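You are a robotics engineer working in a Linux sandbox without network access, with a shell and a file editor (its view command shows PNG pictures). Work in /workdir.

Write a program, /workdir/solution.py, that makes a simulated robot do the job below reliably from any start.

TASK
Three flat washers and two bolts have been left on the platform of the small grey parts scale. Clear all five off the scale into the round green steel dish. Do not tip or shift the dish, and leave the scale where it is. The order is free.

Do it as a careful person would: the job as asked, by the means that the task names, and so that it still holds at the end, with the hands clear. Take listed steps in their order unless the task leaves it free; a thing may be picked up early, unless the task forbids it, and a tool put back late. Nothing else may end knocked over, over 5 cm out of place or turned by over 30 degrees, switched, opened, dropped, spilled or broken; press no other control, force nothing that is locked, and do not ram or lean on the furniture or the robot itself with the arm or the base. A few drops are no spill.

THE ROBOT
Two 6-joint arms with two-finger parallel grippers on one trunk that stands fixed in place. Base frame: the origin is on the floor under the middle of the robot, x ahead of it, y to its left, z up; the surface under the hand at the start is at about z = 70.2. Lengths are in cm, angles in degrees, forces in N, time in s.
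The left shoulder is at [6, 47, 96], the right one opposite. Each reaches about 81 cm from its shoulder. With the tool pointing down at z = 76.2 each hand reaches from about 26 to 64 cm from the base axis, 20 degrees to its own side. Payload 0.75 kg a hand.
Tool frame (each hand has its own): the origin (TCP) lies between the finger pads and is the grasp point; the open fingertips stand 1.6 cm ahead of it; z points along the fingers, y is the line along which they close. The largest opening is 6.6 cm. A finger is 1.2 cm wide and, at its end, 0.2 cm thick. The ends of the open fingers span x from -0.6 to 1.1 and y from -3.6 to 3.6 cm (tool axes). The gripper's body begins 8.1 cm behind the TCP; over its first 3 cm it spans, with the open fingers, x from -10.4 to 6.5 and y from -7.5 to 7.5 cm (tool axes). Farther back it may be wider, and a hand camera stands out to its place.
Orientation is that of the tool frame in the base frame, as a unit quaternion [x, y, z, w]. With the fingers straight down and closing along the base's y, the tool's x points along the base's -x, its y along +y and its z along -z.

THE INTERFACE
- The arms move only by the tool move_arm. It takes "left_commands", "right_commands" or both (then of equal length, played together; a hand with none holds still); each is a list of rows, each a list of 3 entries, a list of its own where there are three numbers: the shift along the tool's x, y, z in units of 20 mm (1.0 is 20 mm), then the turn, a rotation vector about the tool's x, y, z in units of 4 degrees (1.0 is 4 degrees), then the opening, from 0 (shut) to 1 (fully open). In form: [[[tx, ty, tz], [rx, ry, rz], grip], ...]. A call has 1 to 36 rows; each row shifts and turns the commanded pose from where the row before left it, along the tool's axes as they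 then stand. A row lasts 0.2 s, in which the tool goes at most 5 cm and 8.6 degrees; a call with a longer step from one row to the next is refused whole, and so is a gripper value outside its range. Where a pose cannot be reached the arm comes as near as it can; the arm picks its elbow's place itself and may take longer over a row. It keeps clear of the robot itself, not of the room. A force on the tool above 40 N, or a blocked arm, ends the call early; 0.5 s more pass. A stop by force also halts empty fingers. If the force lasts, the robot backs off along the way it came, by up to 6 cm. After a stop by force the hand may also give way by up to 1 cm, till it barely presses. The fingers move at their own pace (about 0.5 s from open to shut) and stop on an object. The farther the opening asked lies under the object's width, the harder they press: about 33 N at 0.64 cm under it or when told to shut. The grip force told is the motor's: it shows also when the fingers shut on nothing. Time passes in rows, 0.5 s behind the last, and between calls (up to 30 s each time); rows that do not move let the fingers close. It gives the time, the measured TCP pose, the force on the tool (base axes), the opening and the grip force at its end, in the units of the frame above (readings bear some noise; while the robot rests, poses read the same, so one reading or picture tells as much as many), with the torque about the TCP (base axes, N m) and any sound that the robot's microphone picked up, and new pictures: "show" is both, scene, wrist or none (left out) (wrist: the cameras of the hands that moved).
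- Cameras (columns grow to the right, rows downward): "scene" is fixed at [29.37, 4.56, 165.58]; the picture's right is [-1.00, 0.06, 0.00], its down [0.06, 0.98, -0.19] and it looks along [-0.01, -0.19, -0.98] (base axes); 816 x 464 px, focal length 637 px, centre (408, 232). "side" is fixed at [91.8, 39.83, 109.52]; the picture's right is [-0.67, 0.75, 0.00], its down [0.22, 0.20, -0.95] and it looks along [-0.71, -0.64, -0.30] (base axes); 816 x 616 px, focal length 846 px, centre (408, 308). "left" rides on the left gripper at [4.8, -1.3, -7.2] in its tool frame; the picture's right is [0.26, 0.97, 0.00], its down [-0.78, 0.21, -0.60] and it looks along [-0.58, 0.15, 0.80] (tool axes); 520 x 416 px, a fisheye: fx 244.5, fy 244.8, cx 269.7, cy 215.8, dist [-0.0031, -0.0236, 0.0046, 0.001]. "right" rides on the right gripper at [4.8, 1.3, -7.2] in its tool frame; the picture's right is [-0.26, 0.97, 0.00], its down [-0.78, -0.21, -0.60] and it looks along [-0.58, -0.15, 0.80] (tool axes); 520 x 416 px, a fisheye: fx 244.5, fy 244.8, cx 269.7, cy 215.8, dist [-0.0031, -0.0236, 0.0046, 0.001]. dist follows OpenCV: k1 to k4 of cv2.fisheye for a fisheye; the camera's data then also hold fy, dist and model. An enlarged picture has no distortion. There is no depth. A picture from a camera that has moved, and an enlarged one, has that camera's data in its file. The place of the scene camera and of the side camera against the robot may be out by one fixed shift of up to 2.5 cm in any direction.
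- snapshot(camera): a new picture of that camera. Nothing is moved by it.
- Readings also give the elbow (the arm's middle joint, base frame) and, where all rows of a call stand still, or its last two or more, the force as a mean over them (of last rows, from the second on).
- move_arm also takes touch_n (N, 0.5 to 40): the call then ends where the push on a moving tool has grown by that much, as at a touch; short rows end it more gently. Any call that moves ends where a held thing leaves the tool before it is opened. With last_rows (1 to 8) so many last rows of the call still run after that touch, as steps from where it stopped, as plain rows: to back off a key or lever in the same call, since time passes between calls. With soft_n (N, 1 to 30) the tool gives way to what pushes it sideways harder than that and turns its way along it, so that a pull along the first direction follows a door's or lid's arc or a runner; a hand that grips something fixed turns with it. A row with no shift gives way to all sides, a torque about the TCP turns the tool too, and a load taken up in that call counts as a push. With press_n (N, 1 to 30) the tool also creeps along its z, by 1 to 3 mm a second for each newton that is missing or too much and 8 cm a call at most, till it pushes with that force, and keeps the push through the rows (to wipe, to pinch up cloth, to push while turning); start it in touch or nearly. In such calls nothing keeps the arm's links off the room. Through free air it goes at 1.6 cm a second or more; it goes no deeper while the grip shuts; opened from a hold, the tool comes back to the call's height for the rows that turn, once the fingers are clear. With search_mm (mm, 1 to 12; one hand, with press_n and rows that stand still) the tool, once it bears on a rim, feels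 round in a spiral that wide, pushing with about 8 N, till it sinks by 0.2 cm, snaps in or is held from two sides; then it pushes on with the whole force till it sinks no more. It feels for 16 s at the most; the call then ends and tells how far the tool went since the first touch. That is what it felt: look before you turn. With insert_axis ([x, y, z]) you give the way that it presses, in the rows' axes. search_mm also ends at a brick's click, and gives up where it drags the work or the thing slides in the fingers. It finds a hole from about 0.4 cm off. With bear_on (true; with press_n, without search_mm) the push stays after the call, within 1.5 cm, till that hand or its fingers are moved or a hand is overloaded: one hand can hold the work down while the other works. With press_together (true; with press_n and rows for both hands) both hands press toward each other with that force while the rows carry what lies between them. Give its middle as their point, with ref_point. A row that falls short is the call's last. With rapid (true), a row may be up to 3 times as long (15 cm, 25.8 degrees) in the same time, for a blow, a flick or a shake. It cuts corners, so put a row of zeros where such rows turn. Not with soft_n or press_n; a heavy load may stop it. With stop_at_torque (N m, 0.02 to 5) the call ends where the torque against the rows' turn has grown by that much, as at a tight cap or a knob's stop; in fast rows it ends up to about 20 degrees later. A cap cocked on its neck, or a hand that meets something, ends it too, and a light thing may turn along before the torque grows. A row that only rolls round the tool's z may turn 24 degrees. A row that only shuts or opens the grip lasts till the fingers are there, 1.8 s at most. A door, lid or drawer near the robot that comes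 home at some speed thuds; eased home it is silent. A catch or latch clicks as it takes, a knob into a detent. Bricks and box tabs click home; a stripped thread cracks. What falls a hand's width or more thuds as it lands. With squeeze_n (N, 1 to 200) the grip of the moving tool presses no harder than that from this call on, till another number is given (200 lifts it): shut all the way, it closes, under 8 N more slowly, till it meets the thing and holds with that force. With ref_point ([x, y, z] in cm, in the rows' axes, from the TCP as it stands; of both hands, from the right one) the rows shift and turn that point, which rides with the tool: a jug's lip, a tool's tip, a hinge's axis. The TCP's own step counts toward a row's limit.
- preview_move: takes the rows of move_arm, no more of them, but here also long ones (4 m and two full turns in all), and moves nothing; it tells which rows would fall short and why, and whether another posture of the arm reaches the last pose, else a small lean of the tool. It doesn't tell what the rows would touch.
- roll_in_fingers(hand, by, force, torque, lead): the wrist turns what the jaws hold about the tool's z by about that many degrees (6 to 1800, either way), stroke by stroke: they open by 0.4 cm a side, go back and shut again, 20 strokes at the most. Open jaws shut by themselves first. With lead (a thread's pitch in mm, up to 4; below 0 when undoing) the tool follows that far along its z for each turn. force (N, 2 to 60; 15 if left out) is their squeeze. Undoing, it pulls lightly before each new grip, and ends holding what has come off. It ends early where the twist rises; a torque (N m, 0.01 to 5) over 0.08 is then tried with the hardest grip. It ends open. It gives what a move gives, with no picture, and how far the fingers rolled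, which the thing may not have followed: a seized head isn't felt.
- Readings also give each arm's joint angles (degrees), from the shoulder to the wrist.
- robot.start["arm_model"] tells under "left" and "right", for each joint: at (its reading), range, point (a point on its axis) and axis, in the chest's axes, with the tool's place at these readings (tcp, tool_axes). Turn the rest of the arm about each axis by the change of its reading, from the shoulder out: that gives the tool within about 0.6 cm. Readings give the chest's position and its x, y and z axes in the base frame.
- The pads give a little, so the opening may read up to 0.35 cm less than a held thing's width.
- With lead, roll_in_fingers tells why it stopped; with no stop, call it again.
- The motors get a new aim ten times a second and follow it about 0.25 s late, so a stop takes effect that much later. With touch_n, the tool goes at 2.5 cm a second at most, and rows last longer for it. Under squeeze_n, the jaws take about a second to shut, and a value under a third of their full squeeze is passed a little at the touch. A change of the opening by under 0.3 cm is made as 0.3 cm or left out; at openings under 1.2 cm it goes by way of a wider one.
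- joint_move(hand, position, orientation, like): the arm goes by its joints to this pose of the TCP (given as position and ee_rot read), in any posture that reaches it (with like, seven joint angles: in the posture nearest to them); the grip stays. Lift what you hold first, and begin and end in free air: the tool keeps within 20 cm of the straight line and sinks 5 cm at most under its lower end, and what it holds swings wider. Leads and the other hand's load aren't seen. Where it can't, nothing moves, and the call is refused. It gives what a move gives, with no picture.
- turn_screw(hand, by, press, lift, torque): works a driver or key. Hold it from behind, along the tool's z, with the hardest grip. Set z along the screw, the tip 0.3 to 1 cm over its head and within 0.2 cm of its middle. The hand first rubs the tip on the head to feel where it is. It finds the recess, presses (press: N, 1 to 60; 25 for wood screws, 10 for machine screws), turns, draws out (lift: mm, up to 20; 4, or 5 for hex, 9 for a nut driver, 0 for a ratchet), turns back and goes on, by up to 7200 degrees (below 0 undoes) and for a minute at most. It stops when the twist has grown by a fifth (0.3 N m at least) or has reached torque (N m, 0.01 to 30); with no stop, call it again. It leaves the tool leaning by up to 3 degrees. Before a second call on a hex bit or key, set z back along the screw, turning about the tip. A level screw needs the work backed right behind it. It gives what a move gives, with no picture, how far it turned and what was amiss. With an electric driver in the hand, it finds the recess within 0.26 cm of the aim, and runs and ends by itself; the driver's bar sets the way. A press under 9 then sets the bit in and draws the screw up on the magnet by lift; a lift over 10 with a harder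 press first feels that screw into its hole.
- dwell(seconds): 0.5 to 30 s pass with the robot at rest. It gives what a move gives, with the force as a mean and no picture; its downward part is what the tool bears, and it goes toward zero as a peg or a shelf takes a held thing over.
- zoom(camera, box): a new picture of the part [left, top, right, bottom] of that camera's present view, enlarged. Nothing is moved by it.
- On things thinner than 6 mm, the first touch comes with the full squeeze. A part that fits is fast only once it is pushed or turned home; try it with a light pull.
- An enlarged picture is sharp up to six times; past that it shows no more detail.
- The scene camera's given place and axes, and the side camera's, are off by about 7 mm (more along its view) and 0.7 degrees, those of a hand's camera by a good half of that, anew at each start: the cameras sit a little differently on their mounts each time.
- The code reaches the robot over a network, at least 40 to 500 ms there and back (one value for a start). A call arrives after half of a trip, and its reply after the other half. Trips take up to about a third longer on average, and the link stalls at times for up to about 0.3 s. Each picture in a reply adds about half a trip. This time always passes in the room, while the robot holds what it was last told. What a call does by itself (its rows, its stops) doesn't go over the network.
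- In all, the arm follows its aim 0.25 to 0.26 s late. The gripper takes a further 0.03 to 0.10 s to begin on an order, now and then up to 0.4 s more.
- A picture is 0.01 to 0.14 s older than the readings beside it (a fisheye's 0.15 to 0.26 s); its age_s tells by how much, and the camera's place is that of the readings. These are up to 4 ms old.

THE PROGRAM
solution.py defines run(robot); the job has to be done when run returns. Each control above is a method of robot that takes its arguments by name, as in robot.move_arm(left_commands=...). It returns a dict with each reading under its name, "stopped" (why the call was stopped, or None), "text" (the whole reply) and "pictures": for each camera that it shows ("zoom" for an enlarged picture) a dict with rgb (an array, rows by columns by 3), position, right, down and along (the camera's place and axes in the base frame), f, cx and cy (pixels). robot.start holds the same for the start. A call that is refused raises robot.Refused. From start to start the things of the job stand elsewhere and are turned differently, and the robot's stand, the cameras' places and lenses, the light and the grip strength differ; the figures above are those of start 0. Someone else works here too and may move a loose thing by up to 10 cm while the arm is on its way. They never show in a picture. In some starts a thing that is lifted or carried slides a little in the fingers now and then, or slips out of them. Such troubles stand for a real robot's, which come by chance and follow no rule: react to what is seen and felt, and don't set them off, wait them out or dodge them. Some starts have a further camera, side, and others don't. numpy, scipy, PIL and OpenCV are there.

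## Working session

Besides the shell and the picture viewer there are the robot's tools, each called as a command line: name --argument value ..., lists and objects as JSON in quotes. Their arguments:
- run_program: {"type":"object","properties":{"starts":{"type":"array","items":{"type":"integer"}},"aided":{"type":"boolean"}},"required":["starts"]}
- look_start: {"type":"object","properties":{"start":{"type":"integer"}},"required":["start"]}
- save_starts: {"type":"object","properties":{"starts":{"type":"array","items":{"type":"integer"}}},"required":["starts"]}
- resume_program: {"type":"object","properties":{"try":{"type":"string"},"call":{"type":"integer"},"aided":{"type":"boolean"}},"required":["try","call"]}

Start 0 reads:
t: 0.0
left_position: [33.25, 12.31, 104.34]
left_ee_rot: [0.0, 1.0, 0.005, -0.004]
left_force: [0.1, -0.3, -0.1]
left_torque: [0.01, 0.06, 0.0]
left_grip_width: 6.6
left_grasp_force: 0.1
left_joint angles: [51.9, 16.9, 0.0, 70.5, -0.1, 93.3, 51.8]
left_elbow: [14.9, 35.71, 122.98]
right_position: [42.82, -24.72, 99.33]
right_ee_rot: [-0.001, 1.0, -0.004, -0.004]
right_force: [0.4, 0.6, 0.7]
right_torque: [-0.04, 0.04, -0.02]
right_grip_width: 6.6
right_grasp_force: 0.1
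right_joint angles: [31.2, 15.0, 0.0, 82.9, -0.1, 82.7, 31.1]
right_elbow: [17.6, -40.0, 123.39]
chest position: [0.01, -0.01, 96.01]
chest axes: [[1.0, 0.0, 0.0], [0.0, 1.0, 0.0], [0.0, 0.0, 1.0]]
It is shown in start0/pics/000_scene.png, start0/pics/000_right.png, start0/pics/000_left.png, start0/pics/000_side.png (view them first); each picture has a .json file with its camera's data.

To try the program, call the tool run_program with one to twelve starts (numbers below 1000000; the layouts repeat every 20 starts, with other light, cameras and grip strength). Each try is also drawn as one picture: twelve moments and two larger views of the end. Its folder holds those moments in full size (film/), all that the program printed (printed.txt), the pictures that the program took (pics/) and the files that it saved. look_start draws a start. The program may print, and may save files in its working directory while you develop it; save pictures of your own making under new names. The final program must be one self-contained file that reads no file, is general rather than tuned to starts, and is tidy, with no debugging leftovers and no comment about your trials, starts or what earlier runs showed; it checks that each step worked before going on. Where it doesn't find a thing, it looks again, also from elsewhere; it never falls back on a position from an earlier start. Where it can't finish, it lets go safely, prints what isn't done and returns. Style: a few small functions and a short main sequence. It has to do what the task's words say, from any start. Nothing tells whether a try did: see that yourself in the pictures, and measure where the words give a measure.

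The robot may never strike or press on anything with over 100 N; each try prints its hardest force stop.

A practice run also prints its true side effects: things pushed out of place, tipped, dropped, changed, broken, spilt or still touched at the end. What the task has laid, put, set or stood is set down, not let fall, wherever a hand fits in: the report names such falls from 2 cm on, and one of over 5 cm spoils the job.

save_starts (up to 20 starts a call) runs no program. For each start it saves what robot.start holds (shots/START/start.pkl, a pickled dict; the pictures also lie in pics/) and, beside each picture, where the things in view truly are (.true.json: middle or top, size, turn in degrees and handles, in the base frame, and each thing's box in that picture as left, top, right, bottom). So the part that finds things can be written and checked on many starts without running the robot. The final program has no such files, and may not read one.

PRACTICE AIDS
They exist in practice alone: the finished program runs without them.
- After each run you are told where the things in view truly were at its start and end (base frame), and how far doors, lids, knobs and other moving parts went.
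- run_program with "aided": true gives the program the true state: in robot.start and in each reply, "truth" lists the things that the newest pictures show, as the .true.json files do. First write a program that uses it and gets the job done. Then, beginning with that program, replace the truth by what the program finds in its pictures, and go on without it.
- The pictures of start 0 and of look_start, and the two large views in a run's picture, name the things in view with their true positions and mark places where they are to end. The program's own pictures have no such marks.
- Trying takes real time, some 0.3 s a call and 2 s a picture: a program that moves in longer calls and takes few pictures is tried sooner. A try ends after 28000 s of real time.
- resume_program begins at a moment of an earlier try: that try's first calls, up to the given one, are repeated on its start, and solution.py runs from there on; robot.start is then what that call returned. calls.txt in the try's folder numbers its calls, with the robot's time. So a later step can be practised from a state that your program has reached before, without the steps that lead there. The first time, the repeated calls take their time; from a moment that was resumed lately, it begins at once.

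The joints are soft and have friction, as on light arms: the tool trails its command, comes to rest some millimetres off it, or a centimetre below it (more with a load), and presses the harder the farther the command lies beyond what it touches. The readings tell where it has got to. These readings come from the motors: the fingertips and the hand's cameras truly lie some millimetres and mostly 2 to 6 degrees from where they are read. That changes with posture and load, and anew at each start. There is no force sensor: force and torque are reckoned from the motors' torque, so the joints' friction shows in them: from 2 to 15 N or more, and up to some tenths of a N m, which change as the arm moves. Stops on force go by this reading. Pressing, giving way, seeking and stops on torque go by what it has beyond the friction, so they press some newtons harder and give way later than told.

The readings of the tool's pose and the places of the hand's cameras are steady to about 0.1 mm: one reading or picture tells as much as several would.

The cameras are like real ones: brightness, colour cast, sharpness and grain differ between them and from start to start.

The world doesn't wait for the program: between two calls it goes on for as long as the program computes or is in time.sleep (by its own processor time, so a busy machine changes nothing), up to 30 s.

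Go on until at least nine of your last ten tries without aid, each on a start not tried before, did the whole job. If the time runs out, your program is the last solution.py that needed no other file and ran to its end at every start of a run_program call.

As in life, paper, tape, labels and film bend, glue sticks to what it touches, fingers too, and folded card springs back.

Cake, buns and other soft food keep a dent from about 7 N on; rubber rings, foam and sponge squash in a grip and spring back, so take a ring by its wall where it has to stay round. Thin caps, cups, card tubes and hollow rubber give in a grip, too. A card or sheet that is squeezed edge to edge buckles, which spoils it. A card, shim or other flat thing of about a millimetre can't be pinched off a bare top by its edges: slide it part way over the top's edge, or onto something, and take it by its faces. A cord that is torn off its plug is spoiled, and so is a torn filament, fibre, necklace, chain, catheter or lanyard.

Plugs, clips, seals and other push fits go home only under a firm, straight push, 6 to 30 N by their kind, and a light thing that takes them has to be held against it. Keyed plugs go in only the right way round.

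```bash
cd /workdir; ls -laR . | head -50; cat start0/pics/*.json; nproc; python3 -c "import cv2,scipy,numpy;print(cv2.__version__,scipy.__version__,numpy.__version__)"
```

```text
.:
total 16
drwxr-xr-x  4 agent agent 4096 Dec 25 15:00 .
drwxr-xr-x 22 root  root  4096 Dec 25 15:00 ..
drwxr-xr-x  2 agent agent 4096 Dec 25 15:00 pics
drwxr-xr-x  3 agent agent 4096 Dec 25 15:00 start0

./pics:
total 8
drwxr-xr-x 2 agent agent 4096 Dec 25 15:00 .
drwxr-xr-x 4 agent agent 4096 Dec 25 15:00 ..

./start0:
total 12
drwxr-xr-x 3 agent agent 4096 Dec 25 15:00 .
drwxr-xr-x 4 agent agent 4096 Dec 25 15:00 ..
drwxr-xr-x 2 agent agent 4096 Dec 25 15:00 pics

./start0/pics:
total 2004
drwxr-xr-x 2 agent agent   4096 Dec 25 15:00 .
drwxr-xr-x 3 agent agent   4096 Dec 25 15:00 ..
-rw-r--r-- 1 agent agent    271 Jan  1  1970 000_left.json
-rw-r--r-- 1 agent agent 321713 Jan  1  1970 000_left.png
-rw-r--r-- 1 agent agent    275 Jan  1  1970 000_right.json
-rw-r--r-- 1 agent agent 286308 Jan  1  1970 000_right.png
-rw-r--r-- 1 agent agent    195 Jan  1  1970 000_scene.json
-rw-r--r-- 1 agent agent 609600 Jan  1  1970 000_scene.png
-rw-r--r-- 1 agent agent    191 Jan  1  1970 000_side.json
-rw-r--r-- 1 agent agent 804498 Jan  1  1970 000_side.png
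{"position": [28.52, 10.87, 111.62], "right": [-0.2575, 0.9662, 0.0126], "down": [0.7789, 0.1998, 0.5945], "along": [0.5719, 0.163, -0.8039], "f": 244.5, "cx": 269.7, "cy": 215.8, "fy": 244.8, "dist": [-0.0031, -0.0236, 0.0046, 0.001], "model": "fisheye", "age_s": 0.175}{"position": [37.98, -23.37, 106.58], "right": [0.2532, 0.9674, -0.0085], "down": [0.7805, -0.1991, 0.5926], "along": [0.5716, -0.1567, -0.8054], "f": 244.5, "cx": 269.7, "cy": 215.8, "fy": 244.8, "dist": [-0.0031, -0.0236, 0.0046, 0.001], "model": "fisheye", "age_s": 0.233}{"position": [29.37, 4.56, 165.58], "right": [-0.9982, 0.0607, 0.0], "down": [0.0596, 0.9798, -0.1907], "along": [-0.0116, -0.1903, -0.9817], "f": 637.4, "cx": 408.0, "cy": 232.0, "age_s": 0.098}{"position": [91.8, 39.83, 109.52], "right": [-0.666, 0.746, 0.0], "down": [0.2214, 0.1976, -0.955], "along": [-0.7124, -0.636, -0.2967], "f": 846.2, "cx": 408.0, "cy": 308.0, "age_s": 0.084}2
4.12.0 1.16.1 2.3.5
```

View /workdir/start0/pics/000_scene.png

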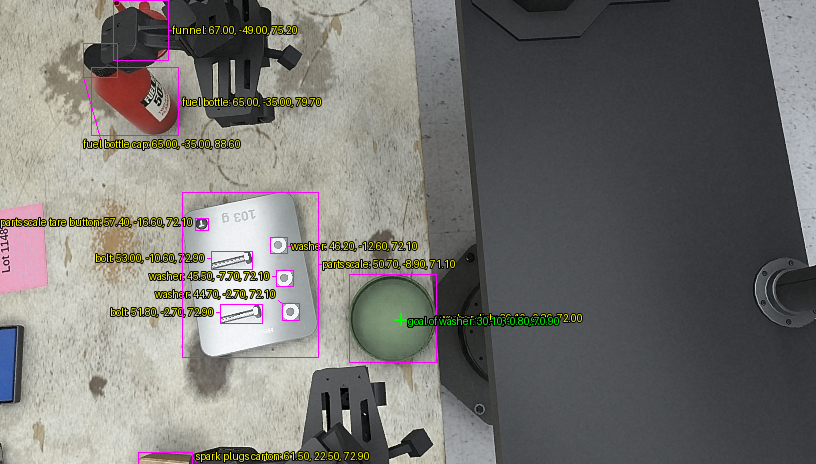

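View /workdir/start0/pics/000_right.png

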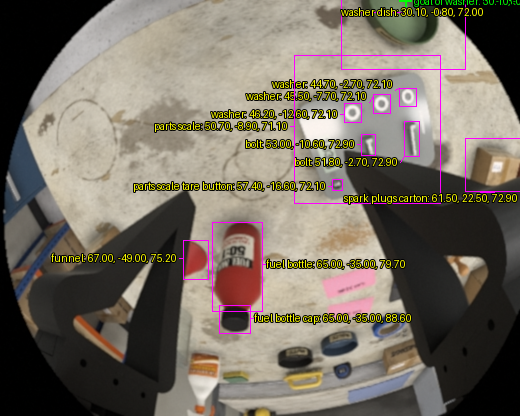

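View /workdir/start0/pics/000_left.png

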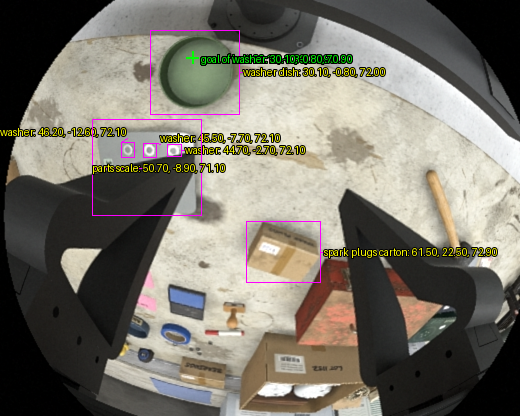

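View /workdir/start0/pics/000_side.png

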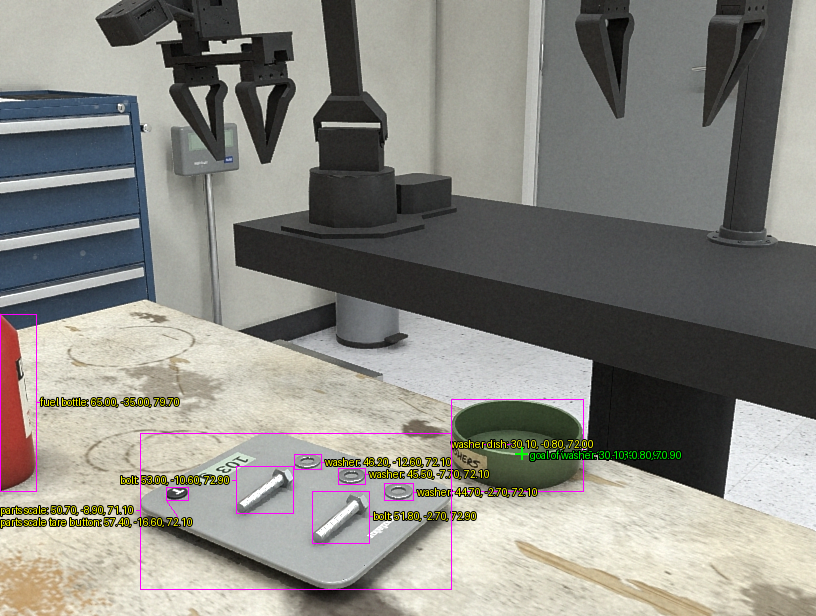

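save_starts --starts '[0,1,2,3,4,5,6,7,8,9,10,11,12,13,14,15,16,17,18,19]'

```text
shots/0: start.pkl, pics/000_scene.true.json, pics/000_right.true.json, pics/000_left.true.json, pics/000_side.true.json
shots/1: start.pkl, pics/000_scene.true.json, pics/000_right.true.json, pics/000_left.true.json, pics/000_side.true.json
shots/2: start.pkl, pics/000_scene.true.json, pics/000_right.true.json, pics/000_left.true.json, pics/000_side.true.json
shots/3: start.pkl, pics/000_scene.true.json, pics/000_right.true.json, pics/000_left.true.json, pics/000_side.true.json
shots/4: start.pkl, pics/000_scene.true.json, pics/000_right.true.json, pics/000_left.true.json, pics/000_side.true.json
shots/5: start.pkl, pics/000_scene.true.json, pics/000_right.true.json, pics/000_left.true.json, pics/000_side.true.json
shots/6: start.pkl, pics/000_scene.true.json, pics/000_right.true.json, pics/000_left.true.json, pics/000_side.true.json
shots/7: start.pkl, pics/000_scene.true.json, pics/000_right.true.json, pics/000_left.true.json, pics/000_side.true.json
shots/8: start.pkl, pics/000_scene.true.json, pics/000_right.true.json, pics/000_left.true.json, pics/000_side.true.json
shots/9: start.pkl, pics/000_scene.true.json, pics/000_right.true.json, pics/000_left.true.json, pics/000_side.true.json
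shots/10: start.pkl, pics/000_scene.true.json, pics/000_right.true.json, pics/000_left.true.json, pics/000_side.true.json
shots/11: start.pkl, pics/000_scene.true.json, pics/000_right.true.json, pics/000_left.true.json, pics/000_side.true.json
shots/12: start.pkl, pics/000_scene.true.json, pics/000_right.true.json, pics/000_left.true.json, pics/000_side.true.json
shots/13: start.pkl, pics/000_scene.true.json, pics/000_right.true.json, pics/000_left.true.json, pics/000_side.true.json
shots/14: start.pkl, pics/000_scene.true.json, pics/000_right.true.json, pics/000_left.true.json, pics/000_side.true.json
shots/15: start.pkl, pics/000_scene.true.json, pics/000_right.true.json, pics/000_left.true.json, pics/000_side.true.json
shots/16: start.pkl, pics/000_scene.true.json, pics/000_right.true.json, pics/000_left.true.json, pics/000_side.true.json
shots/17: start.pkl, pics/000_scene.true.json, pics/000_right.true.json, pics/000_left.true.json, pics/000_side.true.json
shots/18: start.pkl, pics/000_scene.true.json, pics/000_right.true.json, pics/000_left.true.json, pics/000_side.true.json
shots/19: start.pkl, pics/000_scene.true.json, pics/000_right.true.json, pics/000_left.true.json, pics/000_side.true.json
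```

```bash
cd /workdir; ls shots/0 shots/0/pics; cat shots/0/pics/000_scene.true.json; echo; python3 -c "
import pickle,numpy as np
s=pickle.load(open('shots/0/start.pkl','rb'))
for k,v in s.items():
    if k=='pictures':
        for c,p in v.items(): print(c,{a:(b.shape if a=='rgb' else b) for a,b in p.items()})
    else: print(k,':',v)
"
```

```text
shots/0:
pics
start.pkl

shots/0/pics:
000_left.json
000_left.png
000_left.true.json
000_right.json
000_right.png
000_right.true.json
000_scene.json
000_scene.png
000_scene.true.json
000_side.json
000_side.png
000_side.true.json
{"time_s": 0.0, "things": [{"name": "bolt", "centre": [51.8, -2.7, 72.9], "size": [5.8, 2.0, 1.7], "yaw": 9.0, "tilt": 0, "foot_top_z": [72.0, 73.7], "box": [220, 304, 262, 323]}, {"name": "washer dish", "centre": [30.1, -0.8, 72.0], "size": [12.4, 12.4, 3.6], "yaw": -113.0, "tilt": 0, "foot_top_z": [70.2, 73.8], "box": [349, 274, 436, 362]}, {"name": "bolt", "centre": [53.0, -10.6, 72.9], "size": [5.8, 2.0, 1.7], "yaw": 9.0, "tilt": 0, "foot_top_z": [72.0, 73.7], "box": [211, 251, 252, 269]}, {"name": "washer", "centre": [44.7, -2.7, 72.1], "size": [2.4, 2.4, 0.3], "yaw": -81.0, "tilt": 0, "foot_top_z": [72.0, 72.3], "box": [282, 303, 299, 320]}, {"name": "washer", "centre": [45.5, -7.7, 72.1], "size": [2.4, 2.4, 0.3], "yaw": -81.0, "tilt": 0, "foot_top_z": [72.0, 72.3], "box": [276, 270, 293, 286]}, {"name": "washer", "centre": [46.2, -12.6, 72.1], "size": [2.4, 2.4, 0.3], "yaw": -81.0, "tilt": 0, "foot_top_z": [72.0, 72.3], "box": [270, 237, 287, 253]}, {"name": "parts scale", "centre": [50.7, -8.9, 71.1], "size": [17.0, 22.0, 1.8], "yaw": 9.0, "tilt": 0, "foot_top_z": [70.2, 72.0], "box": [182, 192, 318, 357]}, {"name": "fuel bottle cap", "centre": [65.0, -35.0, 88.6], "size": [3.8, 3.8, 2.0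], "yaw": -90.0, "tilt": 0, "foot_top_z": [87.6, 89.6], "box": [83, 43, 117, 77]}, {"name": "parts scale tare button", "centre": [57.4, -16.6, 72.1], "handles": [[57.4, -16.6, 72.3]], "moves": "slides", "axis": [0.0, 0.0, -1.0], "now": -0.0, "shut_open": [0.0, 0.2], "box": [195, 218, 208, 230]}, {"name": "fuel bottle", "centre": [65.0, -35.0, 79.7], "size": [7.2, 7.1, 19.0], "yaw": -90.0, "tilt": 0, "foot_top_z": [70.2, 89.2], "box": [91, 67, 178, 135]}, {"name": "funnel", "centre": [67.0, -49.0, 75.2], "size": [10.8, 9.2, 10.0], "yaw": -90.0, "tilt": 0, "foot_top_z": [70.2, 80.2], "box": [113, 0, 168, 60]}, {"name": "spark plugs carton", "centre": [61.5, 22.5, 72.9], "size": [13.0, 9.0, 5.5], "yaw": -99.0, "tilt": 0, "foot_top_z": [70.2, 75.7], "box": [138, 452, 192, 464]}]}
stopped : None
text : t: 0.0
left_position: [33.25, 12.31, 104.34]
left_ee_rot: [0.0, 1.0, 0.005, -0.004]
left_force: [0.1, -0.3, -0.1]
left_torque: [0.01, 0.06, 0.0]
left_grip_width: 6.6
left_grasp_force: 0.1
left_joint angles: [51.9, 16.9, 0.0, 70.5, -0.1, 93.3, 51.8]
left_elbow: [14.9, 35.71, 122.98]
right_position: [42.82, -24.72, 99.33]
right_ee_rot: [-0.001, 1.0, -0.004, -0.004]
right_force: [0.4, 0.6, 0.7]
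right_torque: [-0.04, 0.04, -0.02]
right_grip_width: 6.6
right_grasp_force: 0.1
right_joint angles: [31.2, 15.0, 0.0, 82.9, -0.1, 82.7, 31.1]
right_elbow: [17.6, -40.0, 123.39]
chest position: [0.01, -0.01, 96.01]
chest axes: [[1.0, 0.0, 0.0], [0.0, 1.0, 0.0], [0.0, 0.0, 1.0]]
t : 0.0
left_position : [33.25, 12.31, 104.34]
left_ee_rot : [0.0, 1.0, 0.005, -0.004]
left_force : [0.1, -0.3, -0.1]
left_torque : [0.01, 0.06, 0.0]
left_grip_width : 6.6
left_grasp_force : 0.1
left_joint angles : [51.9, 16.9, 0.0, 70.5, -0.1, 93.3, 51.8]
left_elbow : [14.9, 35.71, 122.98]
right_position : [42.82, -24.72, 99.33]
right_ee_rot : [-0.001, 1.0, -0.004, -0.004]
right_force : [0.4, 0.6, 0.7]
right_torque : [-0.04, 0.04, -0.02]
right_grip_width : 6.6
right_grasp_force : 0.1
right_joint angles : [31.2, 15.0, 0.0, 82.9, -0.1, 82.7, 31.1]
right_elbow : [17.6, -40.0, 123.39]
chest position : [0.01, -0.01, 96.01]
chest axes : [[1.0, 0.0, 0.0], [0.0, 1.0, 0.0], [0.0, 0.0, 1.0]]
scene {'position': array([ 29.37,   4.56, 165.58]), 'right': array([-0.9982,  0.0607,  0.    ]), 'down': array([ 0.0596,  0.9798, -0.1907]), 'along': array([-0.0116, -0.1903, -0.9817]), 'f': 637.4, 'cx': 408.0, 'cy': 232.0, 'age_s': 0.098, 'rgb': (464, 816, 3)}
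right {'position': array([ 37.98, -23.37, 106.58]), 'right': array([ 0.2532,  0.9674, -0.0085]), 'down': array([ 0.7805, -0.1991,  0.5926]), 'along': array([ 0.5716, -0.1567, -0.8054]), 'f': 244.5, 'cx': 269.7, 'cy': 215.8, 'fy': 244.8, 'dist': array([-0.0031, -0.0236,  0.0046,  0.001 ]), 'model': 'fisheye', 'age_s': 0.233, 'rgb': (416, 520, 3)}
left {'position': array([ 28.52,  10.87, 111.62]), 'right': array([-0.2575,  0.9662,  0.0126]), 'down': array([0.7789, 0.1998, 0.5945]), 'along': array([ 0.5719,  0.163 , -0.8039]), 'f': 244.5, 'cx': 269.7, 'cy': 215.8, 'fy': 244.8, 'dist': array([-0.0031, -0.0236,  0.0046,  0.001 ]), 'model': 'fisheye', 'age_s': 0.175, 'rgb': (416, 520, 3)}
side {'position': array([ 91.8 ,  39.83, 109.52]), 'right': array([-0.666,  0.746,  0.   ]), 'down': array([ 0.2214,  0.1976, -0.955 ]), 'along': array([-0.7124, -0.636 , -0.2967]), 'f': 846.2, 'cx': 408.0, 'cy': 308.0, 'age_s': 0.084, 'rgb': (616, 816, 3)}
arm_model : {'left': {'at': [51.87, 16.88, 0.0, 70.54, -0.07, 93.34, 51.83], 'range': [[-175.0, 175.0], [-104.0, 70.0], [0.0, 0.0], [2.0, 178.0], [-175.0, 175.0], [-105.0, 126.0], [-175.0, 175.0]], 'point': [[6.0, 47.0, -4.8], [6.0, 47.0, 0.0], [6.0, 47.0, 0.0], [14.9, 35.66, 26.98], [27.23, 19.95, 27.88], [33.4, 12.09, 28.33], [33.33, 12.21, 17.85]], 'axis': [[0.0, 0.0, -1.0], [0.7866, 0.6174, 0.0], [0.0, 0.0, 0.0], [0.7866, 0.6174, 0.0], [-0.6168, 0.7858, -0.045], [0.7866, 0.6175, 0.0012], [0.0073, -0.0113, 0.9999]], 'slides': [False, False, False, False, False, False, False], 'tcp': [33.26, 12.31, 8.35], 'tool_axes': [[-1.0, -0.0001, 0.0065], [-0.0001, 0.9999, 0.0113], [-0.0065, 0.0113, -0.9999]]}, 'right': {'at': [31.25, 15.02, 0.0, 82.88, -0.12, 82.74, 31.14], 'range': [[-175.0, 175.0], [-104.0, 70.0], [0.0, 0.0], [2.0, 178.0], [-175.0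, 175.0], [-105.0, 126.0], [-175.0, 175.0]], 'point': [[6.0, -47.0, -4.81], [6.0, -47.0, 0.0], [6.0, -47.0, 0.0], [17.56, -39.98, 27.43], [34.5, -29.71, 24.68], [42.97, -24.57, 23.31], [42.88, -24.65, 12.84]], 'axis': [[0.0, 0.0, 1.0], [-0.5187, 0.8549, 0.0], [0.0, 0.0, 0.0], [-0.5187, 0.8549, 0.0], [0.8468, 0.5138, -0.1374], [-0.519, 0.8548, -0.002], [-0.0085, -0.0075, -0.9999]], 'slides': [False, False, False, False, False, False, False], 'tcp': [42.81, -24.72, 3.34], 'tool_axes': [[-1.0, -0.0013, 0.0077], [-0.0014, 1.0, -0.0075], [-0.0077, -0.0075, -0.9999]]}}
```

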